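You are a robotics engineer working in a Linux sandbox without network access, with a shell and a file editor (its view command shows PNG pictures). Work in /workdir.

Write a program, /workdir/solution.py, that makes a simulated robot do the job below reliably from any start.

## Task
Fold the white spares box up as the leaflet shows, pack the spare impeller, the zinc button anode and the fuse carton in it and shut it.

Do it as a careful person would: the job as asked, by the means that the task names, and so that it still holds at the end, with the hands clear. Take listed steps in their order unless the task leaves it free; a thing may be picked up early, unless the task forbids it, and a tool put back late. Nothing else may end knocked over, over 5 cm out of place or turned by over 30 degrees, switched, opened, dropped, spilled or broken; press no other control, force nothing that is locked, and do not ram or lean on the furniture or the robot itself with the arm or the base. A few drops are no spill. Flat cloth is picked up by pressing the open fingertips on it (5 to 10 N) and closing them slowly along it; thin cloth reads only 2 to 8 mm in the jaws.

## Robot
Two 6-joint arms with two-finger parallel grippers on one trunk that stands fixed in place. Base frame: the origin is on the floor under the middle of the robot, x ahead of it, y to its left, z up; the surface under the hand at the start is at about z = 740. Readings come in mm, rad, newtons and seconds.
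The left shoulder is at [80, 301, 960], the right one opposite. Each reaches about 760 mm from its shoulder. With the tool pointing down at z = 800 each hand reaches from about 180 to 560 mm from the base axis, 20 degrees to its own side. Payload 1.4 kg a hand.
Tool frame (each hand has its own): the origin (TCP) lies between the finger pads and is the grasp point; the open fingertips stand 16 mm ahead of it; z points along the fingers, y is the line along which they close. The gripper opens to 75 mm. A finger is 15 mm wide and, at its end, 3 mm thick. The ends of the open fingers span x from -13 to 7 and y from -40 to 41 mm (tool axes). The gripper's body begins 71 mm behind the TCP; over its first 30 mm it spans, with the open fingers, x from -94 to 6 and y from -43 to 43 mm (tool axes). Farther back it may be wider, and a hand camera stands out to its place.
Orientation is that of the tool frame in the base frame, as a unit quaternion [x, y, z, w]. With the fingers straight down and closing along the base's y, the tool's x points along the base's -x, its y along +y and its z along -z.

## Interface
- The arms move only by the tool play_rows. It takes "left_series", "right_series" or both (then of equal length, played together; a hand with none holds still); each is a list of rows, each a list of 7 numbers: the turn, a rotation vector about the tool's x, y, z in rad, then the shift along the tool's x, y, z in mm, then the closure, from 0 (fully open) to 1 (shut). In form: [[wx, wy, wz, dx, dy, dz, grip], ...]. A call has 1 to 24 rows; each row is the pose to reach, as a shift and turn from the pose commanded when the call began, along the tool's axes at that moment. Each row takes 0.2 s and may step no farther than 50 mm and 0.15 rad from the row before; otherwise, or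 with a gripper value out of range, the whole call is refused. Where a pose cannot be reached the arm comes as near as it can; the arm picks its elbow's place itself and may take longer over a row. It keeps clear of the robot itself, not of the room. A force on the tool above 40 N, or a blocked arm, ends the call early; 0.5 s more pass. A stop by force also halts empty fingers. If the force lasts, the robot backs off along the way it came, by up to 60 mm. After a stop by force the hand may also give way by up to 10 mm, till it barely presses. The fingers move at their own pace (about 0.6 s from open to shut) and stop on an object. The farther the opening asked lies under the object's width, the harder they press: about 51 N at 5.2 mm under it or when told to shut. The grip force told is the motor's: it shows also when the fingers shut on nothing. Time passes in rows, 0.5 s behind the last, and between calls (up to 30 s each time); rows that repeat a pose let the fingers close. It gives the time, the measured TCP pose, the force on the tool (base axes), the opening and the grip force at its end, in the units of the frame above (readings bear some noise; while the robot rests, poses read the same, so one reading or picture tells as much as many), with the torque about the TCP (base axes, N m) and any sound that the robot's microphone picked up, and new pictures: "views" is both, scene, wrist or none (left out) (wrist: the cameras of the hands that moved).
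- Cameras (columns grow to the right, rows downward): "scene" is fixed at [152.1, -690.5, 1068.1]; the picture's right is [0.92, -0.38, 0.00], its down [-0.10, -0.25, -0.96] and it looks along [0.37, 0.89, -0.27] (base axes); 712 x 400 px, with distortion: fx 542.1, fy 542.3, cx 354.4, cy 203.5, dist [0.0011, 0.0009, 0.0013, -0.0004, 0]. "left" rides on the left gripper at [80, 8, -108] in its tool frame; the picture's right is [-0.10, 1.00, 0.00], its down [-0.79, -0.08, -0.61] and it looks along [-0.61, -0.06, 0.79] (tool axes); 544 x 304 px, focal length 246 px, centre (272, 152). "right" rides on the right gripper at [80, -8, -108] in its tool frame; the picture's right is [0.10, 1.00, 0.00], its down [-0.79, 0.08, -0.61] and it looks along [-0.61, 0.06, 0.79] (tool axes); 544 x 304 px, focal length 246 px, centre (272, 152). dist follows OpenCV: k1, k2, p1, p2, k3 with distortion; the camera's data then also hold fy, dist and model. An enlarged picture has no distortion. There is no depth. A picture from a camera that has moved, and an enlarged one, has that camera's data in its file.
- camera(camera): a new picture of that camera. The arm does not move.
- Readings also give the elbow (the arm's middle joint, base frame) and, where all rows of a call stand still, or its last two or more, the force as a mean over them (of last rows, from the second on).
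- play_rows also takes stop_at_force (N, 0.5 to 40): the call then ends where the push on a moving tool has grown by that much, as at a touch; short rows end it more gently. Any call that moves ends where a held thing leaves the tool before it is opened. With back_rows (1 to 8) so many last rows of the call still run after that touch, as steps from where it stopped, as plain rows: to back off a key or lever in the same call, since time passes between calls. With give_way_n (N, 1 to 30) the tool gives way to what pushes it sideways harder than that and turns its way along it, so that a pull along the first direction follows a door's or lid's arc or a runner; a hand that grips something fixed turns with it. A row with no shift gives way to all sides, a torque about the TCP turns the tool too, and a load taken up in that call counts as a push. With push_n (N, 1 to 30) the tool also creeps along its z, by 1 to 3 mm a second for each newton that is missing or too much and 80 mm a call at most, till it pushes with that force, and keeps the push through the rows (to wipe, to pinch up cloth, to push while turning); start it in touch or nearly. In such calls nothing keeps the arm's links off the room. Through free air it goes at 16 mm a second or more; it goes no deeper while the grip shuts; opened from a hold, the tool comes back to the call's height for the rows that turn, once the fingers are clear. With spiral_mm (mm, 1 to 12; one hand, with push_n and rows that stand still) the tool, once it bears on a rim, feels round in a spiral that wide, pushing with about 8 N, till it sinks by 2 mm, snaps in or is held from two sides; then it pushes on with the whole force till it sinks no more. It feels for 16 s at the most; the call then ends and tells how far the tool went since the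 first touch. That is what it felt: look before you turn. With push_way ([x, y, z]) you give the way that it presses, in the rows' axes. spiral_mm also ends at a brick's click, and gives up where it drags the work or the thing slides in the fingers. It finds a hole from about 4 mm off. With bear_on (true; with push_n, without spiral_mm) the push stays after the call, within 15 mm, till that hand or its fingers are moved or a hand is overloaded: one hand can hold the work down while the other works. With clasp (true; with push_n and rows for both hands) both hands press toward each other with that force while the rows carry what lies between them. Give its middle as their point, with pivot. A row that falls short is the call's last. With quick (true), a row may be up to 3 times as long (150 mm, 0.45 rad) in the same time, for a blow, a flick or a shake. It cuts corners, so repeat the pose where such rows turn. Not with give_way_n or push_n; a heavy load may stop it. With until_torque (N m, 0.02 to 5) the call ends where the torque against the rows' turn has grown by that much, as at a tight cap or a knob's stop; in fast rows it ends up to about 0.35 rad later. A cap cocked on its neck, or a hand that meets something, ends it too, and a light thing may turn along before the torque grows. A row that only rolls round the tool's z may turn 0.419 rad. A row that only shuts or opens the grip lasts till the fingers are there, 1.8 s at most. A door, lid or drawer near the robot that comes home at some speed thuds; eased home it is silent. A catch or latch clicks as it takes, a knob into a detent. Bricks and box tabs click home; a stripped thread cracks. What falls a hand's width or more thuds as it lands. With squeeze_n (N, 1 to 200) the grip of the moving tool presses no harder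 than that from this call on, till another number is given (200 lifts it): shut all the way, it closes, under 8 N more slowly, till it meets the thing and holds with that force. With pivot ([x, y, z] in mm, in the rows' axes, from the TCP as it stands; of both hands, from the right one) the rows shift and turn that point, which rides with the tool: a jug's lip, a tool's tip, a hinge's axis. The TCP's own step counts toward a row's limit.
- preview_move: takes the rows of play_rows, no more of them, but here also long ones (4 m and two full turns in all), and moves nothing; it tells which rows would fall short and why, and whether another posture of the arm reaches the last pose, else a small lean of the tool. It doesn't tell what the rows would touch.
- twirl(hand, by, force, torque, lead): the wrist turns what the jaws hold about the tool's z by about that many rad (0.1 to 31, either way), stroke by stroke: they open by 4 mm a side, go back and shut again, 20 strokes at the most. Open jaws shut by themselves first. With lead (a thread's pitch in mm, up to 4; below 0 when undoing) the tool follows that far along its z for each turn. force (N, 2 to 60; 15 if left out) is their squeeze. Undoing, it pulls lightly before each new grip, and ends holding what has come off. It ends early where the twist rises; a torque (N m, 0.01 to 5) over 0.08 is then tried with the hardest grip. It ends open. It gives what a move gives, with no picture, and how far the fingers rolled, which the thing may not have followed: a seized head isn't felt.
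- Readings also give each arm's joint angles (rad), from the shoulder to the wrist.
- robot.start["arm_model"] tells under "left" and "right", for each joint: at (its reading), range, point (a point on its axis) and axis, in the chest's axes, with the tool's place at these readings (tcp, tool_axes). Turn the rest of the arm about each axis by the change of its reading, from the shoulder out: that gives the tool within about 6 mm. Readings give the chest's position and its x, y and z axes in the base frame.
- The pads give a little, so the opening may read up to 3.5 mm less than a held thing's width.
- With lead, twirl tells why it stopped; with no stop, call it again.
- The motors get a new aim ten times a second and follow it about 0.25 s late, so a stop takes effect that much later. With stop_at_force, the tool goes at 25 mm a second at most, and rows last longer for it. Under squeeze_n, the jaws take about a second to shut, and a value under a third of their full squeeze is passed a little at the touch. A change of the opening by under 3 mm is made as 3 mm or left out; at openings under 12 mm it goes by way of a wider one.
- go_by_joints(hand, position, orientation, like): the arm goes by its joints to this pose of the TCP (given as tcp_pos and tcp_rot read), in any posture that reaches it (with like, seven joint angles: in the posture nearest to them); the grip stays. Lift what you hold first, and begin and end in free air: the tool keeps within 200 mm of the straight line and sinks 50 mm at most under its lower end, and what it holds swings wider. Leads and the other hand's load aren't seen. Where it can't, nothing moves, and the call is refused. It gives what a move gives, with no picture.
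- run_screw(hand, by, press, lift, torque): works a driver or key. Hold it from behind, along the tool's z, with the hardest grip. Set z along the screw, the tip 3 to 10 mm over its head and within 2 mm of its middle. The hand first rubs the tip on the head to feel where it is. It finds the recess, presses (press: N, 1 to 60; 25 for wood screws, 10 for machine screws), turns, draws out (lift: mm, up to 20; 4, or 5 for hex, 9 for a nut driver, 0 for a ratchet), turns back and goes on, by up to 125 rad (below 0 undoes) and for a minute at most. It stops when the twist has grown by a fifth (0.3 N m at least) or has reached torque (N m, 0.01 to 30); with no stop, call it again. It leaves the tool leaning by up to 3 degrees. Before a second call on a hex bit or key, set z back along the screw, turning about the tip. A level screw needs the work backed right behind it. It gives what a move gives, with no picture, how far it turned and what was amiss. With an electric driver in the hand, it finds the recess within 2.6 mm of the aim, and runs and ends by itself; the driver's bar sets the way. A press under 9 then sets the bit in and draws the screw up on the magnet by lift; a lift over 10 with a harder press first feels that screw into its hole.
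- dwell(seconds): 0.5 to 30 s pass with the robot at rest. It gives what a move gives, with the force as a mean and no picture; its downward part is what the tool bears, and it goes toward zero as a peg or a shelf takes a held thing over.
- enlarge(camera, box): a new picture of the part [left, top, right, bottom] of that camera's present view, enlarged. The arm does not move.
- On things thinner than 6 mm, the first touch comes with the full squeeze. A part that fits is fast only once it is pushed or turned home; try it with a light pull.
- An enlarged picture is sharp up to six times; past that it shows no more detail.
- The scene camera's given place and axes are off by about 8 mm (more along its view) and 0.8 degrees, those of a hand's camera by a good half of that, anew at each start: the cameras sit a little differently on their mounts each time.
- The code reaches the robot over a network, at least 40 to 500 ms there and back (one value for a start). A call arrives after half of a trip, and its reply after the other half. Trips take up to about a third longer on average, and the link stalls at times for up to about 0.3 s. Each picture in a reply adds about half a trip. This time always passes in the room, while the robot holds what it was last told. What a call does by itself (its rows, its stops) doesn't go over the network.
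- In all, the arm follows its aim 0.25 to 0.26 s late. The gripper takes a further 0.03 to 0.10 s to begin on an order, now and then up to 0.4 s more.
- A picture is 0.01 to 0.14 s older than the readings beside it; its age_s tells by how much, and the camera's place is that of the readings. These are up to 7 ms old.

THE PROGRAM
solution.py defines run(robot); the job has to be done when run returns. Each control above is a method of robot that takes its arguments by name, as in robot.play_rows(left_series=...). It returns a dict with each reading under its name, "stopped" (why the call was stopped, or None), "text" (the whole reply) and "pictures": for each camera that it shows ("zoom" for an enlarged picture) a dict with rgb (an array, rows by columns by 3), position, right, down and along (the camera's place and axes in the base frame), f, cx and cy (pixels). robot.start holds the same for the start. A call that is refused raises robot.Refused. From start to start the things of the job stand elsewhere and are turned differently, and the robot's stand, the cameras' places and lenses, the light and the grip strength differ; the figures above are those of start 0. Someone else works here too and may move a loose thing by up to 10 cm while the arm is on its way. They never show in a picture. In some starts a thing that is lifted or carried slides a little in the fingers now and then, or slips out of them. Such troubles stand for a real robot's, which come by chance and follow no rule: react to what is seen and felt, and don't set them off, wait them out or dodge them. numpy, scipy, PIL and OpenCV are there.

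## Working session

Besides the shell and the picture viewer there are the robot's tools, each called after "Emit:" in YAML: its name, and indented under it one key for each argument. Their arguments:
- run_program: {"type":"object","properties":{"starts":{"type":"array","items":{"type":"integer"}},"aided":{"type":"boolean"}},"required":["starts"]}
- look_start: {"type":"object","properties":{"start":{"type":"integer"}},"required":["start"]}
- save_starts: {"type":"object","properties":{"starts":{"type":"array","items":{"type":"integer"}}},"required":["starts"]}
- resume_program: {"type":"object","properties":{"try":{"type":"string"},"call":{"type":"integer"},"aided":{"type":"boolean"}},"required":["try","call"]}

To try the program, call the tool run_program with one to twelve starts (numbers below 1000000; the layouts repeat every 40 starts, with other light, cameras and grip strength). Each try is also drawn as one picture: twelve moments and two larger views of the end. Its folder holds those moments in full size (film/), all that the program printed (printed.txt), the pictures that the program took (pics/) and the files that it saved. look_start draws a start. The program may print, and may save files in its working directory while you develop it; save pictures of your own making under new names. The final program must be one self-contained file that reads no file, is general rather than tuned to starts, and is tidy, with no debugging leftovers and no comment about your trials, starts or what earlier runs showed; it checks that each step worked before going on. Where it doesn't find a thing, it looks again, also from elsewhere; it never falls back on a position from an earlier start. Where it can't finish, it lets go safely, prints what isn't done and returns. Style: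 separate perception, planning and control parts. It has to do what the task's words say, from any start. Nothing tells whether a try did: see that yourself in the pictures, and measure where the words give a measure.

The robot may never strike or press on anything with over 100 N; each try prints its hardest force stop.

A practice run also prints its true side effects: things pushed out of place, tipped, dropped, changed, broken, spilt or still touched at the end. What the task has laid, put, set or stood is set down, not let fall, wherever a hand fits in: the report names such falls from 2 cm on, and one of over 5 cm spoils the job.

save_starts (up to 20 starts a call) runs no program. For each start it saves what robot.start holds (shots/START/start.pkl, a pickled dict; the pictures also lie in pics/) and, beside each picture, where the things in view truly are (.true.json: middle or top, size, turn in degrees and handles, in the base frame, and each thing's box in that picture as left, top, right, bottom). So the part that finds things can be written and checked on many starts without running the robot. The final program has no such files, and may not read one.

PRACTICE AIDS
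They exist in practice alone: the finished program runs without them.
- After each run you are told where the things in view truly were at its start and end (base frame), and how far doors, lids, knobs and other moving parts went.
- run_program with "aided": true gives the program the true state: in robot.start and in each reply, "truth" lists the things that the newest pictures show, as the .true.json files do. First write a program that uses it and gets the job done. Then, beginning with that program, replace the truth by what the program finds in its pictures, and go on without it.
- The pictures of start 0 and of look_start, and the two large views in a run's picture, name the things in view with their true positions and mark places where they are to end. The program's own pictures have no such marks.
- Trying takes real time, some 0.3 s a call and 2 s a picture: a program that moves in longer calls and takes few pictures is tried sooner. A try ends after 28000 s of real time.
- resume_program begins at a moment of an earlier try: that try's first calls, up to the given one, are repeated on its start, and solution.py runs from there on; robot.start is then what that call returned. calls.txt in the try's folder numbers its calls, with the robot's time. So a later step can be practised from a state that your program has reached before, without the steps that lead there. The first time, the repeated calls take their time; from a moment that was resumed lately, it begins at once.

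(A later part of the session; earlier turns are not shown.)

```bash
cd /workdir; cat src/g_job.py
```

```text
Hold = collections.namedtuple("Hold", "holder hand place")


class Worker(Layout):
    """Moves the hands among the things, and keeps its idea of them up to date."""

    def __init__(self, arms):
        super().__init__(on_table(400, 0, 0))
        self.arms, self.models = arms, arms.model
        self.palettes, self.leads = {}, {name: [] for name in SPARES}
        self.held, self.busy, self.seen = None, set(), False

    # ----- Moving

    def travel(self, hand, q, grip=None):
        """Take a hand through free air to these joint angles."""
        arms, other = self.arms, opposite(hand)
        grip = arms.grip[hand] if grip is None else grip
        width = max(arms.width(hand), OPENING * (1 - grip))
        arms.swing(hand, self.route(self.models[hand], arms.wanted[hand], q, width, arms.hands()[other]), grip)
        if gap(arms.at(hand), arms.goal(hand))[0] > 30:
            raise Hitch(f"the {hand} hand is held up on its way")

    def go_to(self, hand, T, grip=None):
        self.travel(hand, self.models[hand].joints_for(T)[0], grip)
        self.arms.settle(hand)

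    def park(self, hand):
        if np.abs(self.arms.wanted[hand] - PARK[hand]).max() > 0.01:
            self.travel(hand, PARK[hand])

    def make_way(self, hand, poses):
        """Park the other hand if it is idle and near any of these poses."""
        other = opposite(hand)
        at, width = self.arms.hands()[other]
        if other not in self.busy and any(hands_apart({hand: T, other: at}, {hand: OPENING, other: width}) < 90 for T in poses):
            self.park(other)

    def perform(self, script):
        arms, hand = self.arms, script.hand
        if all(h == hand for h, _, _ in script.poses()):
            self.make_way(hand, [T for _, T, _ in script.poses()][::3])
        before = {**{name: self.angles[name] for name in script.result}, **script.mishap, **self.otherwise}
        self.seen, self.otherwise = False, {**script.result, **script.mishap, **self.otherwise}
        for stroke in script.strokes:
            if stroke.free:
                self.go_to(hand, stroke.ways[hand][0].T, stroke.ways[hand][0].grip)
            elif stroke.ways:
                arms.move(stroke.ways, stroke.step, **({"squeeze_n": stroke.squeeze} if stroke.squeeze else {}))
            if stroke.insist:
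                arms.catch_up(stroke.ways)
            if stroke.reads and not stroke.reads[0] <= arms.width(hand) <= stroke.reads[1]:
                raise Hitch(f"the {hand} jaws read {arms.width(hand):.1f} mm where they should hold card")
            if stroke.hold:
                arms.wait(stroke.hold)
        self.angles.update(script.result)
        self.otherwise = before

    def back_off(self, hand):
        """Let go of whatever the hand has and draw it back."""
        arms = self.arms
        T = arms.at(hand)
        grip = closure(arms.width(hand) + 22) if 0.3 < arms.width(hand) < 60 else arms.grip[hand]
        away = [backed(T, 45), shifted(T, 45 * Z)]
        away = max(away, key=lambda A: min(0, self.models[hand].joints_for(A)[1], self.clearances(hand, A, OPENING, {})["beam"]))
        try:
            arms.move({hand: [T, Aim(T, grip=grip), T, T, away]}, 10)
        except Hitch as hitch:
            print("While drawing back:", hitch)
        self.busy.discard(hand)
        if self.held and self.held.hand == hand:
            self.held = None

    def hold(self, holder):
        script = holding(self, holder)
        self.held = Hold(holder, script.hand, self.place)
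        self.perform(script)
        self.busy.add(script.hand)
        self.arms.ease(script.hand)

    def let_go(self):
        if self.held:
            holder, hand, _ = self.held
            T = self.arms.goal(hand)
            way = [T, shifted(T, 10 * Z)] if holder else [T, Aim(T, grip=closure(26)), T, T, shifted(T, 50 * Z)]
            self.arms.move({hand: way}, 10)
            self.busy.discard(hand)
            self.held = None

    # ----- Looking

    def photograph(self, camera):
        picture = self.arms.picture(camera)
        picture.classes = self.palettes[camera].classes(picture.rgb)
        for hand in HANDS:
            if len(self.load[hand]):
                picture.hidden = picture.hidden | picture.covered([carry(self.arms.at(hand), self.load[hand])], 4)
        picture.blind = self.blind(picture)
        return picture

    def box_picture(self, hand):
        picture = self.photograph(hand)
        picture.hidden = picture.hidden | self.behind_spares(picture)
        picture.blind = picture.blind | picture.hidden
        return picture

    def look(self, hands, subject=(), doubt=1.0):
        """Bring the box's place and creases up to date, with an eye to the subject's creases."""
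        arms, pictures, fit = self.arms, [], None
        expected, otherwise = dict(self.angles), {**self.angles, **self.otherwise}
        for hand in (list(hands) * 4)[:4]:
            if opposite(hand) not in self.busy:
                self.park(opposite(hand))
            q = self.box_view(self.models[hand], arms.hands(), subject, pictures)
            if q is None:
                continue
            self.travel(hand, q, OPEN)
            pictures.insert(0, self.box_picture(hand))
            fit = locate_box(pictures, self.place, expected, otherwise, self.loose())
            if fit.misfit() < 2 * GOOD_FIT:
                self.set_place(fit.shape.place)
                self.angles = dict(fit.shape.angles)
            if fit.misfit() < GOOD_FIT and Doubt(fit.shape, subject, self.loose(), pictures).left().max() < doubt:
                break
        if fit is None or fit.misfit() > 2 * GOOD_FIT:
            self.angles = expected
            raise Hitch("the box is not to be made out")
        self.seen, self.otherwise = True, {}

    def see_spares(self, picture):
        """Take in the spares that a picture shows well, and return their names."""
        masked, found = picture.blind | picture.covered(box_hulls(self.place, self.angles), 3), []
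        for name in ("carton", "impeller", "anode"):
            spot = None if name in self.packed else spot_spares(picture, masked).get(name)
            if spot and spot[0] > 0.6 and gap(spot[1], picture.pose)[0] < 450:
                filled, place = fit_spare(picture, masked, name, spot[1])
                if filled > 0.55 and picture.clear(carry(place, 1.15 * SPARES[name].hull)).all():
                    self.spares[name] = place
                    found.append(name)
            if name in self.spares:
                masked = masked | picture.covered([carry(self.spares[name], SPARES[name].hull)], 2)
        return found

    def view(self, target, distance):
        """Point the camera of a free hand at the target; returns that hand, or None."""
        for hand in sorted(set(HANDS) - self.busy, key=lambda h: np.linalg.norm(target - arm_base(h))):
            other = opposite(hand)
            beside_it = self.arms.hands()[other] if other in self.busy else (forward(other, PARK[other]), OPENING)
            q = self.plain_view(self.models[hand], target, distance, beside_it)
            if q is not None:
                self.make_way(hand, [self.models[hand].tool(q)])
                self.travel(hand, q, OPEN)
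                return hand
        return None

    def find_spare(self, name):
        """Look at a spare from close by: where it was last seen, where it seemed to be, then all over the table."""
        last = [self.spares[name][:3, 3]] if name in self.spares else []
        sweep = [np.array([x, y, TABLE]) for x in (300, 470, 640) for y in range(-600, 601, 200)]
        sweep = sorted((p for p in sweep if self.table.inset(p) > -60), key=lambda p: np.linalg.norm(p - (last + [self.place[:3, 3]])[0]))
        for target, distance in [(p, 280) for p in last + self.leads[name][:3]] + [(p, 350) for p in last + sweep]:
            hand = self.view(target, distance)
            if hand and name in self.see_spares(self.photograph(hand)):
                at = self.spares[name][:3, 3]
                if np.linalg.norm(at - target) < 60 or ((hand := self.view(at, 280)) and name in self.see_spares(self.photograph(hand))):
                    return self.spares[name]
        raise Trouble(f"the {name} is not to be found")


# =============================================================================
# The job
# =============================================================================

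class Job(Worker):
    def __init__(self, arms):
        super().__init__(arms)
        self.calibration, self.bench, self.sites, self.site = Calibration(self.models), None, {}, None

    # ----- Getting to know the place

    def first_sight(self):
        """Find the flat blank, and return the scene camera's picture."""
        arms = self.arms
        arms.play({hand: [(PARK[hand], NO_PUSH, OPEN)] * 4 for hand in HANDS})
        self.leaflet = on_table(520, 0, 0)
        scene = arms.picture("scene")
        found = find_blank(scene) or find_blank(Picture(arms.robot.start["pictures"]["scene"], "scene"))
        for y in (150, -150, 0, 300, -300):
            if not found and (hand := self.view(np.array([400.0, y, TABLE]), 380)):
                found = find_blank(arms.picture(hand))
        if not found:
            raise Trouble("the flat box is not to be found")
        self.set_place(found[0])
        self.leaflet = on_table(max(480, carry(self.place, BLANK_RIM[0])[:, 0].max() - 30), self.place[1, 3], 0)
        self.calibration.new_place(self.place)
        return scene

    def calibrate(self, hand, count):
        """Fit the arm's model to views of the flat blank, and return the pictures."""
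        calibration, pictures, sighted = self.calibration, [], 0
        self.park(opposite(hand))
        for q in itertools.islice(self.blank_views(self.models[hand], len(calibration.guesses)), 2 * count + 4):
            self.travel(hand, q, OPEN)
            picture, known = self.arms.picture(hand), len(calibration.sightings[hand]) > 2
            sighting = (known and sight_blank(picture, self.place, 14)) or sight_blank(picture, self.place, 40)
            if not sighting:
                continue
            seen_at = picture.pose @ inverse(sighting[0])
            if known and np.linalg.norm((seen_at - self.place)[:2, 3]) > 15:
                calibration.new_place(seen_at)
                pictures = []
            calibration.add(hand, picture.joints, *sighting)
            pictures, sighted = pictures + [picture], sighted + 1
            if sighted == count:
                calibration.fingertips[hand] = find_fingertips(pictures, self.models[hand].mount) or calibration.fingertips.get(hand)
            calibration.solve(2)
            self.set_place(calibration.place())
            if sighted == count:
                return pictures
        raise Trouble(f"the {hand} camera cannot make out the flat box")

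    def survey(self):
        """Calibrate the arms, and find the table, the leaflet and the spares."""
        arms, pictures = self.arms, {"scene": [self.first_sight()]}
        for hand in HANDS:
            pictures[hand] = self.calibrate(hand, 6)
            for picture in pictures[hand]:
                arms.situate(picture)
            self.palettes[hand] = Palette(pictures[hand], self.place)
            for x, y in ((350, 450), (580, 380), (560, 60), (300, 120)):
                q = self.plain_view(self.models[hand], np.array([x, y * SIDE[hand], TABLE]), 340, arms.hands()[opposite(hand)])
                if q is not None:
                    self.travel(hand, q)
                    pictures[hand].append(arms.picture(hand))
        fit = locate_camera(pictures["scene"][0], self.place, 14)
        if fit:
            arms.scene_pose = pictures["scene"][0].pose = fit[0]
            self.palettes["scene"] = Palette(pictures["scene"], self.place)
        pictures = [picture for camera in self.palettes for picture in pictures[camera]]
        self.bench = Bench(self.place)
        for picture in pictures:
            arms.situate(picture)
            picture.classes = self.palettes[picture.camera].classes(picture.rgb)
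            self.bench.add(picture)
        self.table, leaflet = self.bench.outline(), self.bench.leaflet()
        self.leaflet = self.leaflet if leaflet is None else leaflet
        spots = [spot_spares(p, self.blind(p) | p.covered(box_hulls(self.place, self.angles), 3)) for p in pictures]
        for name in SPARES:
            for _, place in sorted((spot[name] for spot in spots if name in spot), key=lambda spot: -spot[0]):
                if all(np.linalg.norm(place[:3, 3] - lead) > 60 for lead in self.leads[name]):
                    self.leads[name].append(place[:3, 3])
        for name in ("carton", "impeller", "anode"):
            self.find_spare(name)
        self.sites = plan_sites(self, self.models)

    def clear_the_way(self):
        """Set aside the spares that lie where the card will slide or the hands will work."""
        path = [carry(blend(self.place, self.sites["tray"].place, s), BLANK_RIM[0][::2]) for s in np.linspace(0, 1.05, 12)]
        taken = np.vstack(path + [site.footprint() for site in self.sites.values()])
        for _ in range(8):
            blocking = [name for name, at in self.spares.items()
                        if spare_distance(name, at, taken * (1, 1, 0) + TABLE * Z).min() < min(22, spare_distance(name, at, path[0]).min() - 3)]
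            if not blocking:
                return
            self.set_aside(blocking[0], taken)
        raise Trouble("the spares cannot be set aside")

    def lay_out(self):
        """Slide the flat blank to where both hands can work on it, and calibrate the arms there."""
        self.clear_the_way()
        self.look([self.front_hand])
        self.bring("tray")
        self.calibration.new_place(self.place)
        for hand in (self.front_hand, self.lid_hand):
            self.calibrate(hand, 7)

    # ----- Folding

    def bring(self, name):
        """Move the box to the place for a group of steps."""
        site, arms, hand = self.sites[name], self.arms, self.front_hand
        for again in range(8):
            if site.will_do(self.place, again):
                self.site = name, self.place
                return
            if name == "tray":
                self.let_go()
                scripts, reached = drag(self, self.models, site.place)
                for script in scripts:
                    self.perform(script)
                self.set_place(reached)
            else:
                if not self.held or self.held.holder:
                    self.let_go()
                    self.hold(None)
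                self.park(self.lid_hand)
                T = site.place @ inverse(self.place) @ arms.goal(hand)
                arms.move({hand: [arms.goal(hand), T, T, Aim(T, -8 * Z)]}, 10)
                self.set_place(site.place)
                self.held = Hold(None, hand, self.place)
            self.look([self.lid_hand if self.held else hand])
        raise Trouble("the box cannot be brought within reach")

    def recover(self):
        """Get both hands empty and off the box after a hitch, and see how it is now."""
        self.put_back()
        for hand in sorted(HANDS, key=lambda h: bool(self.held) and h == self.held.hand):
            if self.arms.at(hand)[2, 3] < TABLE + 220:
                self.back_off(hand)
        self.held, self.busy, self.seen = None, set(), False
        if self.table:
            self.look(HANDS, list(self.otherwise))

    def persist(self, action, tries=6):
        """Do action(earlier tries) until it goes without a hitch."""
        for again in range(tries):
            try:
                if again:
                    self.recover()
                return action(again)
            except Hitch as hitch:
                print("A try failed, as", hitch)
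        raise Trouble("all tries have failed")

    def get_ready(self, site, holder, subject=()):
        """Have the box in its place, held, and seen as it is now."""
        worker = opposite(holding(self, holder).hand)
        for _ in range(4):
            if self.site[0] != site or np.dot(gap(self.place, self.site[1]), (1, 4)) > 35:
                self.bring(site)
            if not self.held or self.held.holder != holder:
                self.let_go()
                self.hold(holder)
            if not self.seen:
                self.look([worker], subject)
            if gap(self.place, self.held.place)[0] < 12:
                return
            self.let_go()
        raise Hitch("the box does not stay where it is held")

    def fold(self, step, again):
        def folded():
            return all(low <= self.angles[name] <= high for name, (low, high) in step.ranges.items())

        if again and folded():
            return
        self.get_ready(step.site, step.holder, step.ranges)
        script = step.plan(self, again)
        self.perform(script)
        self.look([script.hand], step.ranges)
        if not folded():
            self.otherwise = {**script.result, **script.mishap}
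            raise Hitch("the card does not stay folded")

    def lock_wall(self, step, again):
        """Roll the inner wall into the box and work at it until both of its tabs have clicked home."""
        def rolled():
            return self.angles["front"] > 80 and self.angles["top"] + self.angles["inner"] > 160

        arms, hand = self.arms, self.front_hand
        self.get_ready(step.site, step.holder, ["front"])
        if arms.clicks < 2:
            self.perform(straddle_wall(self) if rolled() else roll_over(self))
            for _ in range(5):
                self.perform(squeeze_wall(self))
                if arms.at(hand)[2, 3] < arms.goal(hand)[2, 3] + 3:
                    break
            if arms.clicks < 2:
                self.perform(push_inner_wall(self))
            arms.move({hand: [shifted(arms.goal(hand), 65 * Z)]}, 12)
            self.otherwise = {}
            self.look([hand], doubt=0.8)
        self.perform(press_wall_top(self))
        if arms.clicks < 2:
            self.otherwise = {"front": 50.0, "top": 45.0, "inner": 30.0}
            raise Hitch("the inner wall's tabs do not click home")
        self.locked = [name for name in CREASES if name.startswith(("front", "top", "inner", "side"))]
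        self.angles.update(dict.fromkeys(self.locked, 90.0))
        self.otherwise = {}

    # ----- Packing

    def grasp(self, name, plan):
        """Pick a spare up as planned by plan(place); returns the transfer, or None if there is no way."""
        arms, spare, transfer = self.arms, SPARES[name], None
        place = self.find_spare(name)
        for _ in range(5):
            del self.spares[name]
            before, transfer = transfer, plan(place)
            self.spares[name] = place
            if transfer is None:
                return None
            hand, T = transfer.hand, transfer.take
            if before and before.hand == hand and np.max(gap(before.take, T)) < 15:
                break
            self.make_way(hand, [T, transfer.put, shifted(transfer.put, 150 * Z)])
            self.go_to(hand, before_taking(T), OPEN)
            if name not in self.see_spares(self.photograph(hand)):
                self.find_spare(name)
                transfer = None
            place = self.spares[name]
        else:
            raise Hitch(f"the {name} does not show clearly")
        arms.move({hand: [before_taking(T), backed(T, 28)]}, 15)
        arms.move({hand: [T, T]}, 8)
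        arms.move({hand: [Aim(T, grip=SHUT)] * 5}, squeeze_n=spare.squeeze)
        del self.spares[name]
        arms.carried, self.load[hand] = transfer, carry(inverse(T) @ place, box_surface(spare.hull.min(0), spare.hull.max(0), 20))
        self.check_grip()
        arms.move({hand: [shifted(T, 35 * Z)]}, 10)
        self.check_grip()
        return transfer

    def holds_spare(self):
        return abs(self.arms.width(self.arms.carried.hand) - SPARES[self.arms.carried.name].width) < 7

    def check_grip(self):
        if not self.holds_spare():
            raise Hitch(f"the {self.arms.carried.name} is not in the jaws")

    def leave_spare(self, place):
        carried, self.arms.carried = self.arms.carried, None
        self.spares[carried.name], self.load[carried.hand] = place, np.zeros((0, 3))

    def set_down(self, T, place):
        """Lower the carried spare till it stands, and let go."""
        arms, hand = self.arms, self.arms.carried.hand
        arms.move({hand: [shifted(T, 15 * Z), shifted(T, 3 * Z), Aim(T, -2 * Z), Aim(T, -2 * Z)]}, 10)
        self.check_grip()
        self.leave_spare(place)
        arms.move({hand: [Aim(T, grip=closure(arms.width(hand) + 10)), T, T, shifted(T, (HOVER + 10) * Z)]}, 12)

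    def put_back(self):
        """Return a carried spare to where it was taken; if it has slipped out, it is taken to be below the hand."""
        carried = self.arms.carried
        if carried and self.holds_spare():
            self.go_to(carried.hand, shifted(carried.take, 35 * Z))
            self.set_down(carried.take, carried.origin)
        elif carried:
            self.leave_spare(on_table(*self.arms.at(carried.hand)[:2, 3], 0))

    def set_aside(self, name, taken):
        """Carry a spare to a free spot of the table that is easy to reach."""
        def plan(place):
            spots = free_spots(self, self.bench, name, place, taken)
            ways = (plan_transfer(self, self.models, name, place, spot) for spot in [*spots[:4], *spots[4::1 + len(spots) // 12]])
            return next(filter(None, ways), None)

        transfer = self.grasp(name, plan)
        if transfer is None:
            raise Trouble(f"the {name} is out of reach")
        self.go_to(transfer.hand, shifted(transfer.put, 35 * Z))
        self.set_down(transfer.put, transfer.place)

    def pack(self, name):
        (u, v), along = SPARES[name].slot, self.u if name == "carton" else self.v
        self.bring("shut")
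        self.let_go()
        transfer = self.grasp(name, lambda place: plan_transfer(self, self.models, name, place, self.spot(u, v, CARD), along))
        if transfer is None:
            self.set_aside(name, self.sites["shut"].footprint())
            raise Hitch(f"the {name} had to be moved first")
        hand = transfer.hand
        self.go_to(hand, before_putting(transfer.put))
        fit = locate_box([self.box_picture(hand)], self.place, self.angles, self.angles, self.loose())
        if fit.misfit() < 2 * GOOD_FIT and gap(fit.shape.place, self.place)[0] > 15:
            self.set_place(fit.shape.place)
            raise Hitch("the box has been moved")
        self.set_down(transfer.put, transfer.place)
        self.packed.add(name)
        self.look([hand])

    # ----- Shutting

    def shut(self):
        self.bring("shut")
        self.let_go()
        self.look([self.lid_hand], ("back", "lid", "flap"), 0.85)
        self.perform(stop_in_front(self))
        self.busy.add(self.front_hand)
        self.perform(bring_lid_over(self))
        self.busy.add(self.lid_hand)
        self.perform(tuck_flap(self))
        self.press_lid_home()
        self.busy.clear()
        self.arms.wait(HOLD_TIME)
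        self.otherwise = {"back": 50.0, "lid": 45.0, "flap": 72.0}
        self.look(HANDS, ["lid"])
        if self.angles["back"] + self.angles["lid"] < 174 or self.angles["flap"] < 80:
            raise Hitch("the lid does not stay shut")

    def press_lid_home(self):
        """Press the lid down gently until it is level."""
        arms, hand, T = self.arms, self.lid_hand, on_lid(self, 90, 90).T
        arms.move({hand: [on_lid(self, 90, lid, force=3, ahead=1) for lid in (83, 86, 88, 88, 88)]}, 3)
        for force in np.arange(3.5, 14, 0.7):
            if arms.at(hand)[2, 3] < T[2, 3] + 0.8:
                break
            arms.move({hand: [on_lid(self, 90, 88, force=force, ahead=1)] * 3})
        arms.wait(HOLD_TIME)
        arms.move({hand: [T, shifted(T, 20 * Z), shifted(T, 60 * Z)]}, 6)
        self.angles.update(back=88.0, lid=92.0, flap=88.0)

    def stages(self):
        """What there is to do, in order: (description, action that is told the number of earlier tries)."""
        yield "look over the table", lambda again: self.survey()
        yield "lay the flat box within reach", lambda again: self.lay_out()
        for step in procedure(self):
            yield step.what, functools.partial(self.lock_wall if "inner" in step.ranges else self.fold, step)
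        for name in SPARES:
            yield f"pack the {name}", lambda again, name=name: name in self.packed or self.pack(name)
        yield "shut the box", lambda again: self.shut()

    def withdraw(self):
        """Leave the hands empty and clear of everything."""
        for _ in range(3):
            try:
                self.put_back()
                for hand in HANDS:
                    if self.arms.at(hand)[2, 3] < TABLE + 120:
                        self.back_off(hand)
                for hand in HANDS:
                    self.park(hand)
                return
            except (Hitch, self.arms.robot.Refused) as hitch:
                print("While withdrawing:", hitch)


def run(robot):
    job = Job(Arms(robot))
    stages = job.stages()
    for what, action in stages:
        try:
            job.persist(action)
        except (Trouble, robot.Refused) as trouble:
            print(f"Stopped, as {trouble}. Not done:", "; ".join(dict.fromkeys([what] + [later for later, _ in stages])))
            break
    job.withdraw()
```

```bash
cd /workdir; cat src/e_plan.py
```

```text
# =============================================================================
# Planning
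# =============================================================================

BEAM = (np.array([-100.0, -440.0, 795.0]), np.array([165.0, 440.0, 860.0]))

PARK = {hand: np.array([SIDE[hand] * 0.9, 0.0, 1.6, 1.4, 0.0, 0.0]) for hand in HANDS}


def make_finger():
    points = []
    for z in (16, 12, 8, 3, -3, -10, -17, -24, -32, -40, -48, -58):
        far = np.interp(-z, [-16, 0, 21, 32, 41, 47], [-6, -19, -40, -56, -75, -95])
        thick = np.interp(-z, [-16, 10, 50], [3, 6, 22.5])
        points += [(x, y, z) for x in np.linspace(far, 6.5, int((6.5 - far) / 9) + 2) for y in (0, thick)]
    return np.array(points)


FINGER = make_finger()
PALM_PARTS = [box_surface((-95, -44, -100), (7, 44, -60), 14), box_surface((-76, -32, -190), (-12, 32, -100), 22),
              box_surface((66, -21, -129), (94, 21, -101), 14), box_surface((-12, -8, -135), (66, 8, -115), 16)]
PALM = np.vstack(PALM_PARTS)


def hand_points(width):
    """Points on the fingers and on the rest of the hand, in the tool's axes."""
    finger = FINGER + (0, width / 2, 0)
    return np.vstack([finger, finger * (1, -1, 1)]), PALM


# Balls that fill the arm: (link, distance along it, distance off it on the outside of the bend, radius).
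ARM_BALLS = np.array([(0, 87, 0, 50), (0, 140, 0, 45), (0, 200, 0, 45), (0, 263, 0, 60), (1, 60, 20, 40), (1, 105, 26, 36), (1, 150, 26, 36),
                      (1, 200, 16, 42), (1, 254, 0, 51), (2, 35, -6, 41), (2, 75, 7, 38), (2, 72, 40, 36), (2, 72, 66, 37)])


def arm_balls(hand, T):
    """Centres and radii of the balls that fill the arm behind the hand."""
    q = solve_arm(hand, T)[0]
    joints, link = arm_chain(hand, q)[0], ARM_BALLS[:, 0]
    along = np.diff(joints, axis=0) / np.array([[UPPER_ARM], [FOREARM], [WRIST]])
    off = np.cross(along, (-np.sin(q[0]), np.cos(q[0]), 0))
    return joints[link] + ARM_BALLS[:, 1:2] * along[link] + ARM_BALLS[:, 2:3] * off[link], ARM_BALLS[:, 3]


def robot_hulls(hands, camera):
    """Point sets whose hulls cover what a camera can see of the robot."""
    ball = box_surface((-1, -1, -1), (1, 1, 1), 1)
    ball /= np.linalg.norm(ball, axis=1)[:, None]
    hulls = [box_surface(*BEAM, 40)]
    for hand, (T, width) in hands.items():
        finger = FINGER + (0, width / 2, 0)
        parts = [part * (1, side, 1) for side in (1, -1) for part in (finger[finger[:, 2] >= -10], finger[finger[:, 2] <= -10])]
        parts.append(box_surface((-95, -width / 2 - 27, -80), (4, width / 2 + 27, -52), 14))
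        hulls += [carry(T, part) for part in parts + PALM_PARTS[:1 if hand == camera else 4]]
        if hand != camera:
            balls = [arm_base(hand) - 100 * Z + 60 * ball] + [centre + (radius + 8) * ball for centre, radius in zip(*arm_balls(hand, T))]
            hulls += [np.vstack(pair) for pair in zip(balls, balls[1:])]
    return hulls


def hands_apart(poses, widths):
    """The least distance between the two arms."""
    clouds = []
    for hand in HANDS:
        points = carry(poses[hand], np.vstack(hand_points(widths[hand]))[::3])
        centres, radii = arm_balls(hand, poses[hand])
        clouds.append((np.vstack([points, centres]), np.r_[np.zeros(len(points)), radii]))
    (a, ra), (b, rb) = clouds
    return float((cdist(a, b) - ra[:, None] - rb).min())


MARGIN = {"beam": 24.0, "table": 10.0, "leaflet": 18.0, "spares": 10.0, "arm": 40.0}


def spare_distance(name, place, points):
    points, hull = carry(inverse(place), points), SPARES[name].hull
    if name == "carton":
        return box_distance(points, hull.min(0), hull.max(0))
    return np.maximum(np.linalg.norm(points[:, :2], axis=1) - SPARES[name].radius, points[:, 2] - hull[:, 2].max())


def placed(rot, tool_point, at):
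    return pose(rot, at - rot @ np.asarray(tool_point, float))


def backed(T, by):
    return shifted(T, -by * T[:3, 2])


def ends(sign):
    return "+" if sign > 0 else "-"


class Layout:
    """Where the box and the things around it are, and the poses that follow from that."""

    def __init__(self, place):
        self.angles, self.leaflet, self.table = dict.fromkeys(CREASES, 0.0), None, None
        self.spares, self.load, self.locked = {}, dict.fromkeys(HANDS, np.zeros((0, 3))), ()
        self.otherwise = {}  # the other angles that the creases worked since the last look may have
        self.packed = set()
        self.set_place(place)

    def set_place(self, place):
        """u points away from the robot across the box, v from the lid to the front wall."""
        self.spares.update({name: place @ inverse(self.place) @ self.spares[name] for name in self.packed})
        self.place, self.far = place, int(np.sign(place[0, 0]))
        self.u, self.v = self.far * place[:3, 0], -place[:3, 1]
        self.front_hand, self.lid_hand = HANDS if self.v[1] > 0 else HANDS[::-1]

    def spot(self, u, v, z):
        return self.place[:3, 3] + u * self.u + v * self.v + z * Z

    def tilt(self, camera, lean_u=0.0, lean_v=0.0):
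        """A tool pointing down with its camera to that side, its top then leant along u and v."""
        return turn(np.cross(Z, self.v), lean_v) @ turn(np.cross(Z, self.u), lean_u) @ axes(-Z, camera)

    def panel(self, name, **changes):
        return panel_poses(self.place, {**self.angles, **changes})[name]

    def loose(self):
        """The creases that have been bent and are not locked."""
        return [name for name in CREASES if abs(self.angles[name]) > 3 and name not in self.locked]

    def panels(self):
        """Each panel's pose, and how far from there it may truly be."""
        hulls, sway = box_hulls(self.place, self.angles), np.zeros(len(PANELS))
        for name, doubt in {**dict.fromkeys(self.loose(), 2), **dict.fromkeys(self.otherwise, 7)}.items():
            bent = box_hulls(self.place, {**self.angles, name: self.angles[name] + doubt})
            sway = np.hypot(sway, [np.linalg.norm(a - b, axis=1).max() for a, b in zip(hulls, bent)])
        return {name: (P, far) for (name, P), far in zip(panel_poses(self.place, self.angles).items(), sway)}

    def clearances(self, hand, T, width, panels, other=None):
        """How far an arm keeps from each obstacle, beyond the margin that it needs."""
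        points = carry(T, np.vstack([*hand_points(width), self.load[hand]]))
        centres, radii = arm_balls(hand, T)
        points, radii = np.vstack([points, centres]), np.r_[np.zeros(len(points)), radii]
        found = {"beam": box_distance(points, *BEAM), "table": points[:, 2] - TABLE}
        if self.leaflet is not None:
            found["leaflet"] = leaflet_distance(self.leaflet, points)
        if self.spares:
            found["spares"] = np.min([spare_distance(name, place, points) for name, place in self.spares.items()], 0)
        found.update({name: panel_distance(name, P, points) - sway for name, (P, sway) in panels.items()})
        out = {name: float((d - radii).min()) - MARGIN.get(name, 10.0) for name, d in found.items()}
        if other is not None:
            out["arm"] = hands_apart({hand: T, opposite(hand): other[0]}, {hand: width, opposite(hand): other[1]}) - MARGIN["arm"]
        return out

    def route(self, model, start, goal, width, other):
        """Joint angles to pass through from start to goal, as clear of everything as the two ends allow."""
        panels = self.panels()
        tools = [model.tool(q) for q in (start, goal)]
        at_ends = [self.clearances(model.hand, T, width, panels, other) for T in tools]
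        known = {}

        def leg(a, b):
            key = a.tobytes() + b.tobytes()
            if key not in known:
                worst = 0.0
                for q in np.linspace(a, b, 3 + int(np.abs(b - a).max() / 0.07))[1:]:
                    T = model.tool(q)
                    away = [0.15 * gap(T, end)[0] for end in tools]
                    for name, c in self.clearances(model.hand, T, width, panels, other).items():
                        worst = min(worst, c - min(0.0, *(e[name] + d - 2 for e, d in zip(at_ends, away))))
                known[key] = worst
            return known[key]

        def stops(T):
            poses = [backed(T, 50), shifted(T, 60 * Z), shifted(backed(T, 40), 60 * Z), shifted(T, 120 * Z)]
            return [[]] + [[q] for q, room in map(model.joints_for, poses) if room > 0]

        def cost(way):
            return sum(np.abs(b - a).max() + 0.2 for a, b in zip(way, way[1:]))

        chance = np.random.default_rng(0)
        middles = [np.clip((start + goal) / 2 + chance.normal([0, -0.25, -0.1, 0, 0, 0], 0.3), JOINT_LOW + 0.05, JOINT_HIGH - 0.05)
                   for _ in range(12)]
        ways = [[start, *a, *m, *b, goal] for a in stops(tools[0]) for b in stops(tools[1])
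                for m in [[]] + [[q] for q in middles + [PARK[model.hand]]]]
        best, best_score = None, -np.inf
        for way in sorted(ways, key=cost):
            score = 0.0
            for a, b in zip(way, way[1:]):
                score = min(score, leg(a, b)) if score > best_score else score
            if score > best_score:
                best, best_score = way, score
            if best_score >= 0:
                break
        self.tight = best_score
        return best[1:]

    def blank_views(self, model, seed):
        """Joint angles, varied in every joint, from which the hand's camera looks at the flat blank."""
        chance, other = np.random.default_rng(seed), opposite(model.hand)
        parked = forward(other, PARK[other]), OPENING
        for _ in range(6000):
            at = carry(self.place, chance.uniform((-90, -170, 70), (70, 270, 160)))
            azimuth = azimuth_of(at - arm_base(model.hand))
            pitch, lean, roll = chance.uniform((-50, -35, -100), (20, 35, 100))
            T = pose(turn(Z, azimuth) @ turn(Y, pitch) @ turn(X, lean) @ turn(Z, roll) @ DOWN, at)
            camera = T @ model.mount
            if camera[2, 2] > -0.6 or camera[2, 3] < TABLE + 150:
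                continue
            x, y, _ = carry(inverse(self.place), camera[:3, 3] + camera[:3, 2] * (TABLE - camera[2, 3]) / camera[2, 2])
            q, room = model.joints_for(T)
            if abs(x) < 90 and -110 < y < 240 and room > 0.12:
                if min(self.clearances(model.hand, T, OPENING, {}, parked).values()) > 35:
                    yield q

    def viewpoint(self, model, target, panels, other, distance, pitch, azimuth, lean, aside=0.0):
        """Joint angles at which the hand's camera has the target in view, if the arm has room there."""
        rot = turn(Z, azimuth_of(arm_base(model.hand) - target) + azimuth) @ turn(Y, pitch) @ turn(X, lean) @ axes(-Z, X)
        T = placed(rot, carry(model.mount, distance * unit((aside, -0.15, 1))), target)
        q, room = model.joints_for(T)
        if room > 0.05:
            room = self.clearances(model.hand, T, OPENING, panels, other)
            if min(room.values()) > 8 and room["arm"] > 18:
                return q
        return None

    def plain_view(self, model, target, distance, other):
        """The steepest and plainest viewpoint, or None."""
        options = itertools.product((-40, -25, -10, 5, 20), (0, 30, -30, 60, -60, 90, -90), (0, 18, -18))
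        panels = self.panels()
        views = (self.viewpoint(model, target, panels, other, distance, *option)
                 for option in sorted(options, key=lambda o: abs(o[0] + 28) + 0.4 * abs(o[1]) + abs(o[2])))
        return next((q for q in views if q is not None), None)

    def blind(self, picture):
        """The pixels where the table cannot show, the box and the spares aside."""
        return picture.hidden | picture.covered([leaflet_hull(self.leaflet)], 3) | (1 - picture.covered([self.table.hull], 0))

    def behind_spares(self, picture):
        return picture.covered([carry(at, SPARES[name].hull) for name, at in self.spares.items()], 8)

    def box_view(self, model, hands, subject, pictures):
        """Joint angles from which the hand's camera would add most to what these pictures tell of the box."""
        hand, hulls = model.hand, dict(zip(PANELS, box_hulls(self.place, self.angles)))
        doubt = Doubt(BoxShape(self.place, self.angles), subject, self.loose(), pictures)
        middle, chance, views = hulls["floor"].mean(0) + 15 * Z, np.random.default_rng(len(pictures)), []
        aim, panels = np.vstack([hulls[name] for name in subject or PANELS]).mean(0) - middle, self.panels()
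        for k in range(3000):
            q = self.viewpoint(model, middle + chance.uniform(0, 0.7) * aim, panels, hands[opposite(hand)],
                               *chance.uniform((200, -45, -110, -30, -0.4), (290 + k / 30, 20, 110, 30, 0.4)))
            if q is not None and all(p.camera != hand or np.abs(p.joints - q).max() > 0.4 for p in pictures):
                views.append(q)
            if len(views) == 45:
                break

        def rating(q):
            picture = copy.copy(model.lens)
            picture.pose = model.tool(q) @ model.camera_mount()
            picture.hidden = picture.covered(robot_hulls({**hands, hand: (model.tool(q), OPENING)}, hand), 4)
            picture.blind = self.blind(picture) | self.behind_spares(picture)
            return np.square(doubt.left(picture)).sum()

        return min(views, key=rating, default=None)
```

```bash
cd /workdir; cat src/e_planb.py
```

```text
# ----- The strokes of each step ----------------------------------------------

SHUT, OPEN = 1.0, 0.0
NO_PUSH = np.zeros(3)
KEEP = 0.6  # the part of its deepest fold that a crease keeps once it has been held
HOLD_TIME = 14.0
BENT_EAR = 18.0  # an ear that is bent more than this keeps its side from folding
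ONE_PLY, DOUBLE_WALL = (1.0, 9.0), (5.5, 15.0)  # what the jaws read on them


def closure(width):
    return float(np.clip(1 - width / OPENING, 0, 1))


class Aim:
    """What a hand is to do: its true pose, the force its tip exerts, and its closure."""

    def __init__(self, T, push=NO_PUSH, grip=None):
        self.T, self.push, self.grip = T, np.asarray(push, float), grip


def as_aim(aim):
    return aim if isinstance(aim, Aim) else Aim(aim)


# ways: {hand: aims}; step: mm a row; free: a way through free air; reads: what the jaws must read afterwards;
# hold: seconds to wait then; insist: push on sideways till the hands have got there.
Stroke = collections.namedtuple("Stroke", "ways step free squeeze reads hold insist", defaults=(30.0, False, None, None, 0.0, False))


class Script:
    """The strokes of one step for a hand, and the angles at which they leave the creases if all goes well, or if not."""

    def __init__(self, hand, result=(), mishap=()):
        self.hand, self.result, self.mishap, self.strokes = hand, dict(result), dict(mishap), []

    def reach(self, T, grip, by=25.0):
        self.strokes.append(Stroke({self.hand: [Aim(backed(T, by), grip=grip)]}, free=True))
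        if by:
            self.move([T], 15)

    def move(self, aims, step=30.0, helper=None, **options):
        ways = {hand: list(map(as_aim, way)) for hand, way in ((self.hand, aims), (opposite(self.hand), helper)) if way}
        self.strokes.append(Stroke(ways, step, **options))

    def pinch(self, T, squeeze, before=()):
        self.move([*before, Aim(T, grip=closure(13)), T, Aim(T, grip=SHUT), T, T, T], 12, squeeze=squeeze, reads=ONE_PLY)

    def poses(self):
        """Every (hand, pose, opening) that the script names."""
        grips = dict.fromkeys(HANDS, SHUT)
        for stroke in self.strokes:
            for hand, aims in stroke.ways.items():
                for aim in aims:
                    grips[hand] = grips[hand] if aim.grip is None else aim.grip
                    yield hand, aim.T, OPENING * (1 - grips[hand])


def hold_floor(box, hand, v, lean, force):
    """Shut fingertips press the card down, so far from the middle toward the hand's own end."""
    own = 1 if hand == box.front_hand else -1
    T = placed(box.tilt(own * box.v, 0, lean * own), (6, 0, 16), box.spot(0, own * v, CARD))
    script = Script(hand)
    script.reach(shifted(T, 8 * Z), SHUT)
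    script.move([T, Aim(T, -force * Z)], 5)
    return script


def raise_side(box, sign, force=4.0):
    """Lift the flat front ear by the friction of a pad on its edge, take hold of it and swing the side up."""
    side, ear = "side" + ends(sign), "front ear" + ends(sign)
    out, v, width, top = sign * box.place[:3, 0], box.v, 40.0, 140.0
    inward = -20 if sign == box.far else 20
    first = box.tilt(-box.u, inward, 8)
    pad = (6 * np.sign(-first[2, 0]), width / 2 * np.sign(first[:, 1] @ v), 16)

    def at_edge(r, angle, lean):
        hinge = carry(box.place, (sign * 124, -EAR_HINGE, 0))
        return placed(box.tilt(-box.u, inward, lean), pad, hinge + r * (cosd(angle) * v + sind(angle) * Z))

    def held(angle, bend, torque=0.0, least=-13.0):
        prefer = unit(-Z + np.tan(np.radians(np.interp(angle, [0, 90], [20, 12]))) * out - 0.3 * v)
        normal = box.panel(ear, **{side: angle, ear: max(bend, least)})[:3, 2]
        z = unit(prefer - normal * (prefer @ normal))
        point = carry(box.panel(ear, **{side: angle, ear: bend}), (sign * 128, -119, CARD / 2))
        arm = point - carry(box.place, (sign * HALF_X, 0, CARD / 2))
        arm -= v * (arm @ v)
        return Aim(placed(axes(z, box.far * np.cross(normal, z)), (0, 0, 6), point), torque * turn(sign * v, -10) @ np.cross(sign * v, arm) / (arm @ arm))

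    script, start = Script(box.front_hand, {side: 77.0, ear: 0.0}, {ear: 35.0}), at_edge(EAR + 9, 0, 8)
    begin, bent = box.angles[side], box.angles[ear]
    if bent > BENT_EAR:
        T = held(begin, bent, least=50).T
        script.reach(backed(T, 35), closure(width))
        script.pinch(held(begin, 60).T, 20, [T])
    else:
        script.reach(shifted(start, 10 * Z), closure(width))
        script.move([shifted(start, 3 * Z), Aim(start, -2 * Z), Aim(at_edge(EAR, 0, 8), -2 * Z - v),
                     Aim(at_edge(EAR - 2, 0, 8), -2 * Z - force * v)], 5)
        script.move([Aim(at_edge(EAR - 3, k, 8 - k / 2), -force * (cosd(k) * v + sind(k) * Z)
                         + min(0.05 * k, 1) * (cosd(k) * Z - sind(k) * v)) for k in range(4, 33, 4)], 4)
        script.move([at_edge(EAR, 32, -8), at_edge(EAR + 14, 28, 0), at_edge(EAR + 14, 10, 25)], 8)
        script.move([shifted(at_edge(r, 0, 30), 1.5 * Z) for r in (EAR + 12, EAR - 5)]
                    + [at_edge(r, k, 30) for r, k in ((52, 5), (50, 15), (47, 28), (43, 45), (40, 60))], 5)
        script.pinch(held(0, 60).T, 20)
    script.move([held(k, 60, np.interp(k, [0, 20, 50], [0, 260, 380])) for k in range(10, 81, 10) if k > min(begin, 75)], 8, reads=ONE_PLY)
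    script.move([held(85, k, 130) for k in (45, 30, 15, 0, -5)], 8)
    script.move([held(k, np.interp(k, [110, 155], [-3, -25]), 180) for k in np.linspace(95, top, 5)], 8, reads=ONE_PLY, hold=HOLD_TIME)
    T = held(87, 0).T
    script.move([held(k, np.interp(k, [110, 155], [0, -25])) for k in (128, 115, 100)] + [T, Aim(T, grip=closure(26)), T, backed(T, 45)], 12)
    return script


def press_side(box, sign, top=153.0):
    """Bend a raised side far inward with a fingertip, so that it stays upright when let go."""
    side, out, rot = "side" + ends(sign), sign * box.place[:3, 0], box.tilt(box.v, 0, 25)

    def pressing(angle, torque=0.0, radius=42.0):
        beyond = (WALL if angle < 90 else radius) * cosd(angle) + 4.5 * sind(angle)
        point = box.spot(0, 40, CARD / 2 + radius * sind(angle) - CARD / 2 * cosd(angle)) + (HALF_X + beyond) * out
        inward = cosd(max(angle, 90)) * Z - sind(max(angle, 90)) * out
        return Aim(placed(rot, (6, 0, 16), point), torque / radius * unit(inward - 0.2 * Z * (angle > 115)))

    script, begin = Script(box.front_hand, {side: 88.0, "front ear" + ends(sign): -12.0, "back ear" + ends(sign): -12.0}), box.angles[side]
    script.reach(shifted(pressing(begin).T, 14 * out), SHUT)
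    script.move([pressing(k, np.interp(k, [begin, 130, 136, 148], [0, 190, 220, 380])) for k in np.linspace(begin, top, 11)], 8, hold=HOLD_TIME)
    script.move([pressing(k) for k in np.linspace(top - 8, 85, 5)] + [shifted(pressing(85).T, 10 * out + k * Z) for k in (0, 30)], 10)
    return script


def fold_ear(box, end, sign, width=34.0, top=146.0):
    """Take an ear of a standing side from above and roll it in."""
    side, ear, along = "side" + ends(sign), f"{end} ear{ends(sign)}", -1 if end == "front" else 1

    def held(angle):
        P = box.panel(ear, **{side: 89, ear: max(angle, 0 if sign == box.far else 25)})
        point = carry(box.panel(ear, **{side: 89, ear: angle}), (sign * 140, along * (EAR_HINGE + 43), CARD / 2))
        return placed(axes(-sign * P[:3, 0], P[:3, 1] * along * sign * box.far) @ turn(Y, -10 * (sign == box.far)), (0, 0, 6), point)

    script, begin, rest = Script(box.front_hand if end == "front" else box.lid_hand, {ear: KEEP * top}), box.angles[ear], KEEP * top
    script.reach(backed(held(begin), 35), closure(width))
    script.pinch(held(max(begin, 30)), 25, [held(begin)])
    script.move([held(k) for k in np.linspace(max(begin, 30), top, 12)[1:]], 10, reads=ONE_PLY, hold=HOLD_TIME)
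    T = held(rest)
    script.move([held(k) for k in np.linspace(top, rest, 6)[1:]] + [Aim(T, grip=closure(20)), T, backed(T, 40)], 10)
    return script


def on_arc(box, end, radius, angle, lean, width=40.0, outer=True):
    """The pose with the outer or inner fingertip on an arc about the front (1) or back (-1) wall's crease."""
    rot = box.tilt(-box.u, 0, lean * end)
    tip = (0, (width / 2 if outer else -width / 2 - 3) * np.sign(rot[:, 1] @ box.v) * end, 16)
    return placed(rot, tip, box.spot(0, end * (HALF_Y + radius * cosd(angle)), radius * sind(angle)))


def raise_front(box, force=7.0):
    """Lift the flat front end by the friction of a pad on its edge, and crease the front wall."""
    length, v = WALL + WALL_TOP + INNER, box.v

    def lifted(k):
        T = on_arc(box, 1, length - np.interp(k, [0, 24, 40], [3, 5, 6]), k, np.interp(k, [0, 12, 24, 40], [8, 3, 3, 12]))
        return Aim(T, min(force, 270 / (length * sind(k))) * (0.15 * Z - v))

    script, start = Script(box.front_hand, {"front": 38.0}), on_arc(box, 1, length + 9, 0, 8)
    script.reach(shifted(start, 10 * Z), closure(40))
    script.move([shifted(start, 3 * Z), Aim(start, -2 * Z), Aim(on_arc(box, 1, length, 0, 8), -2 * Z - v),
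                 Aim(on_arc(box, 1, length - 2, 0, 8), -2 * Z - force * v)], 5)
    script.move([lifted(k) for k in np.arange(3, 40, 3)], 5)
    script.move([Aim(on_arc(box, 1, *k), -2 * v) for k in ((100, 45, 18), (95, 55, 20), (92, 65, 20), (92, 75, 20), (92, 86, 20))], 6)
    script.move([on_arc(box, 1, 95, k, 20) for k in (75, 60, 45)] + [shifted(on_arc(box, 1, 95, 42, 20), 50 * Z)], 10)
    return script


def astride(box, inner, outer, z, lean=0.0, down=0.0, inward=0.0):
    """The fingers astride the front wall, with their pads at these places along v."""
    rot = box.tilt(-box.u, 0, lean)
    tip = (0, (inner - outer) / 2 * np.sign(rot[:, 1] @ box.v), 16)
    return Aim(placed(rot, tip, box.spot(0, inner, z)), -down * Z - inward * box.v, closure(outer - inner))


def roll_over(box):
    """One finger stands the front wall up and rolls the wall top and the inner wall over, into the box."""
    script = Script(box.front_hand, {"front": 89.0, "top": 96.0, "inner": 62.0})
    begin = box.angles["front"]
    rise = [on_arc(box, 1, r, k, 25, 60, False) for r, k in ((150, begin + 4), (130, begin - 11), (100, begin - 5), (100, 55), (102, 75))]
    script.reach(rise[0], closure(60))
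    script.move(rise[1:] + [astride(box, 72, 132, 102, 25, 0, 2)], 10, squeeze=40)
    for part in (((55, 115, 97, 20, 2, 2.5), (42, 102, 86, 15, 4, 2), (34, 94, 73, 10, 5.5, 1), (31, 88, 63, 5, 6)),
                 ((31, 86, 55, 5, 7), (31, 84, 48, 5, 8), (33, 82, 40, 5, 8), (37, 80, 32, 5, 6)),
                 ((40, 79, 22, 3, 4), (42, 79, 10, 0, 1), (50, 79, 10))):
        script.move([astride(box, *k) for k in part for _ in range(2)], 5)
    return script


def straddle_wall(box):
    script = Script(box.front_hand)
    script.reach(astride(box, 40, 86, 10).T, closure(46), 65)
    return script


def squeeze_wall(box):
    """Squeeze the double wall at its foot, so that the inner wall's tabs come over their slots."""
    script, T = Script(box.front_hand, {"front": 90.0, "top": 80.0, "inner": 99.0}), astride(box, 66, 78, 9).T
    script.move([Aim(T, -2 * Z)] * 2 + [Aim(T, grip=SHUT)] * 6, squeeze=200, reads=DOUBLE_WALL, hold=6)
    script.move([Aim(T, grip=closure(26))] * 4)
    return script


def push_inner_wall(box):
    """One finger pushes the inner wall's foot outward and down."""
    script = Script(box.front_hand, {"front": 90.0, "top": 80.0, "inner": 99.0})
    script.move([astride(box, 60, 92, 12)] + [astride(box, 68, 100, 12, inward=-f) for f in (5, 11, 16, 16, 16)], 5)
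    script.move([astride(box, 68, 100, 6, inward=-15)] * 3 + [astride(box, 68, 100, 6), astride(box, 62, 82, 9)], 5)
    return script


def press_wall_top(box):
    script = Script(box.front_hand, {"front": 90.0, "top": 90.0, "inner": 89.0})
    T = placed(box.tilt(box.v), TIP, box.spot(0, 70, 57))
    script.reach(shifted(T, 10 * Z), SHUT)
    script.move([Aim(T, -f * Z) for f in (3, 8, 14, 20, 26) for _ in range(2)], 5, hold=3)
    script.move([T, shifted(T, 40 * Z)], 10)
    return script


def front_grip(box, tipped=0.0):
    """The pose that has the front wall between the pads, with the tray tipped forward by so much."""
    T = placed(box.tilt(-box.u), TIP, box.spot(0, 73.2, 22))
    return about(box.spot(0, 78, 0), turn(np.cross(Z, box.v), tipped)) @ T


def hold_front(box):
    script, T = Script(box.front_hand), front_grip(box)
    script.reach(T, closure(32), 55)
    script.move([Aim(T, grip=SHUT), T, T, T, Aim(T, -8 * Z)], squeeze=200, reads=DOUBLE_WALL)
    return script


def raise_lid(box):
    """Tip the tray so that a finger gets under the lid's end, take hold of it and crease the back wall."""
    def held(back, lid):
        P = box.panel("lid", back=back, lid=lid)
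        return placed(axes(-P[:3, 1], -box.u), TIP, carry(P, (0, HALF_Y + WALL + LID - 18, CARD / 2)))

    def under(radius, angle):
        return on_arc(box, -1, radius, angle, 45, 70)

    script = Script(box.lid_hand, {"back": 39.0, "lid": 5.0, "flap": -4.0})
    script.reach(under(285, 3), closure(70))
    script.move([], 5, [Aim(front_grip(box, k), -4 * Z) for k in (3, 6)])
    script.move([under(260, 2.5), under(222, 3)], 10)
    script.move([], 5, [Aim(front_grip(box, k), -8 * Z) for k in (3, -1)])
    script.move([under(*k) for k in ((220, 10), (216, 20), (210, 30), (205, 38), (178, 39))], 12)
    script.pinch(held(33, 12), 200)
    script.move([held(k, np.interp(k, [33, 60], [12, 0])) for k in np.linspace(40, 94, 9)], 12, reads=ONE_PLY, hold=HOLD_TIME)
    T = held(41, 20)
    script.move([held(*k) for k in ((80, 8), (70, 22), (58, 38), (50, 52), (48, 52), (44, 35))]
                + [T, Aim(T, grip=closure(30)), T, backed(T, 85)], 20)
    return script


def fold_wing(box, sign, top=152.0):
    wing, rest = "wing" + ends(sign), 0.59 * top
    slant, least = (5, 0) if sign == box.far else (15, 22)

    def held(angle):
        P = box.panel(wing, **{wing: max(angle, least)})
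        rot = axes(-cosd(slant) * P[:3, 1] - sind(slant) * sign * P[:3, 0], -sign * P[:3, 0])
        return placed(rot, (0, 0, 6), carry(box.panel(wing, **{wing: angle}), (sign * (WING_HINGE + 36), 241, CARD / 2)))

    script, begin = Script(box.lid_hand, {wing: rest}), box.angles[wing]
    script.reach(backed(held(begin), 25), closure(34), 15)
    script.pinch(held(max(begin, least)), 200, [held(begin)])
    script.move([held(k) for k in np.linspace(max(begin, least), top, 13)[1:]], 10, reads=ONE_PLY, hold=HOLD_TIME)
    T = held(rest)
    script.move([held(k) for k in np.linspace(top, rest, 6)[1:]] + [Aim(T, grip=closure(22)), T, backed(T, 45)], 10)
    return script


def fold_flap(box, top=125.0, slant=22.0):
    """Roll the flap over; the lid is lowered meanwhile to keep the wrist within its range."""
    back, lid, begin, rest = box.angles["back"], box.angles["lid"], box.angles["flap"], 0.59 * top

    def held(angle, rise=None):
        rise = np.interp(angle, [0, 40, 80, 100, 115, 130], [1, 0.96, 0.8, 0.64, 0.5, 0.4]) if rise is None else rise
        P = box.panel("flap", back=back * rise, lid=lid * rise, flap=angle)
        rot = axes(-cosd(slant) * P[:3, 1] + sind(slant) * box.u, -box.u)
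        return placed(rot, (0, 0, 6), carry(P, (0, HALF_Y + WALL + LID + 26, CARD / 2)))

    script, T = Script(box.lid_hand, {"flap": rest, "back": 24.0, "lid": 15.0}), held(begin, 1)
    script.reach(backed(T, 25), closure(34), 15)
    script.pinch(T, 200, [T])
    script.move([held(k) for k in np.linspace(begin, top, 13)[1:]], 10, reads=ONE_PLY, hold=HOLD_TIME)
    T = held(rest, 0.9)
    script.move([held(k) for k in np.linspace(top, rest, 6)[1:-1]] + [T, Aim(T, grip=closure(26)), T, backed(T, 45)], 10)
    return script


def on_lid(box, back, lid, s=98.0, force=0.0, off=0.0, ahead=0.0):
    """Shut fingertips on the outside of the lid, so far from its crease."""
    P, rot = box.panel("lid", back=back, lid=lid), box.tilt(-box.u, 0, -np.interp(lid + back, [110, 170], [48, 36]))
    tip = (0, 3 * np.sign(rot[:, 1] @ box.v) * cosd(min(lid + back, 180) / 2), 16)
    return Aim(placed(rot, tip, carry(P, (0, HALF_Y + WALL + s, -off))), force * P[:3, 2] + ahead * box.v, SHUT)


def from_front(box, point, lean=32.0):
    """The pose with the back of the shut fingertips at this point, from the front."""
    rot = box.tilt(-box.u, 0, lean)
    return placed(rot, (0, -3 * np.sign(rot[:, 1] @ box.v), 16), point)


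def on_flap(box, lid, flap, r, force=0.0, off=0.0):
    """Shut fingertips on the outside of the flap, so far from its crease."""
    P = box.panel("flap", back=90, lid=lid, flap=flap)
    return Aim(from_front(box, carry(P, (0, HALF_Y + WALL + LID + r, -off))), force * P[:3, 2], SHUT)


def stop_in_front(box):
    """Fingertips on the table before the front wall keep the box from sliding."""
    script, T = Script(box.front_hand), from_front(box, box.spot(0, 81, 4), 40)
    script.reach(shifted(T, 10 * box.v + 8 * Z), SHUT)
    script.move([shifted(T, 2 * Z), Aim(T, -6 * Z)], 4)
    return script


def bring_lid_over(box):
    back, lid = box.angles["back"], box.angles["lid"]
    script, upright = Script(box.lid_hand, {"back": 90.0, "lid": 62.0}), max(lid + 4, 20)
    script.reach(on_lid(box, back, lid, 126, off=14).T, SHUT)
    script.move([on_lid(box, back + s * (90 - back), lid + s * (upright - lid), 125, 1.5 * s) for s in np.linspace(0.1, 1, 5)], 10)
    script.move([on_lid(box, 90, upright + s * (62 - upright), 125 - 30 * s, 2 + 0.6 * s, ahead=-0.5) for s in np.linspace(0.2, 1, 5)], 6)
    return script


def tuck_flap(box):
    """One hand bends the flap in, while the other lowers the lid till the flap is behind the inner wall."""
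    script, flap = Script(box.front_hand, {"back": 90.0, "lid": 79.0, "flap": 95.0}), box.angles["flap"]
    T = from_front(box, box.spot(0, 81, 4), 40)
    script.move([T, shifted(T, 25 * box.v + 15 * Z), shifted(on_flap(box, 62, flap, 32, off=12).T, 15 * box.v), on_flap(box, 62, flap, 32, off=8)], 10)
    for lid, flap, r, force in ((62, 88, 32, 1.5), (63, 102, 32, 2.5), (67, 116, 32, 3.5), (73, 115, 31, 3.5), (79, 109, 26, 4)):
        script.move([on_flap(box, lid, flap, r, force)] * 2, 4, [on_lid(box, 90, lid, force=2.8, ahead=0.4 * force)])
    T = on_flap(box, 79, 100, 22).T
    script.move([T, backed(T, 15), shifted(backed(T, 50), 15 * box.v)], 6, [on_lid(box, 90, 80, force=3.5, ahead=1)])
    return script
```

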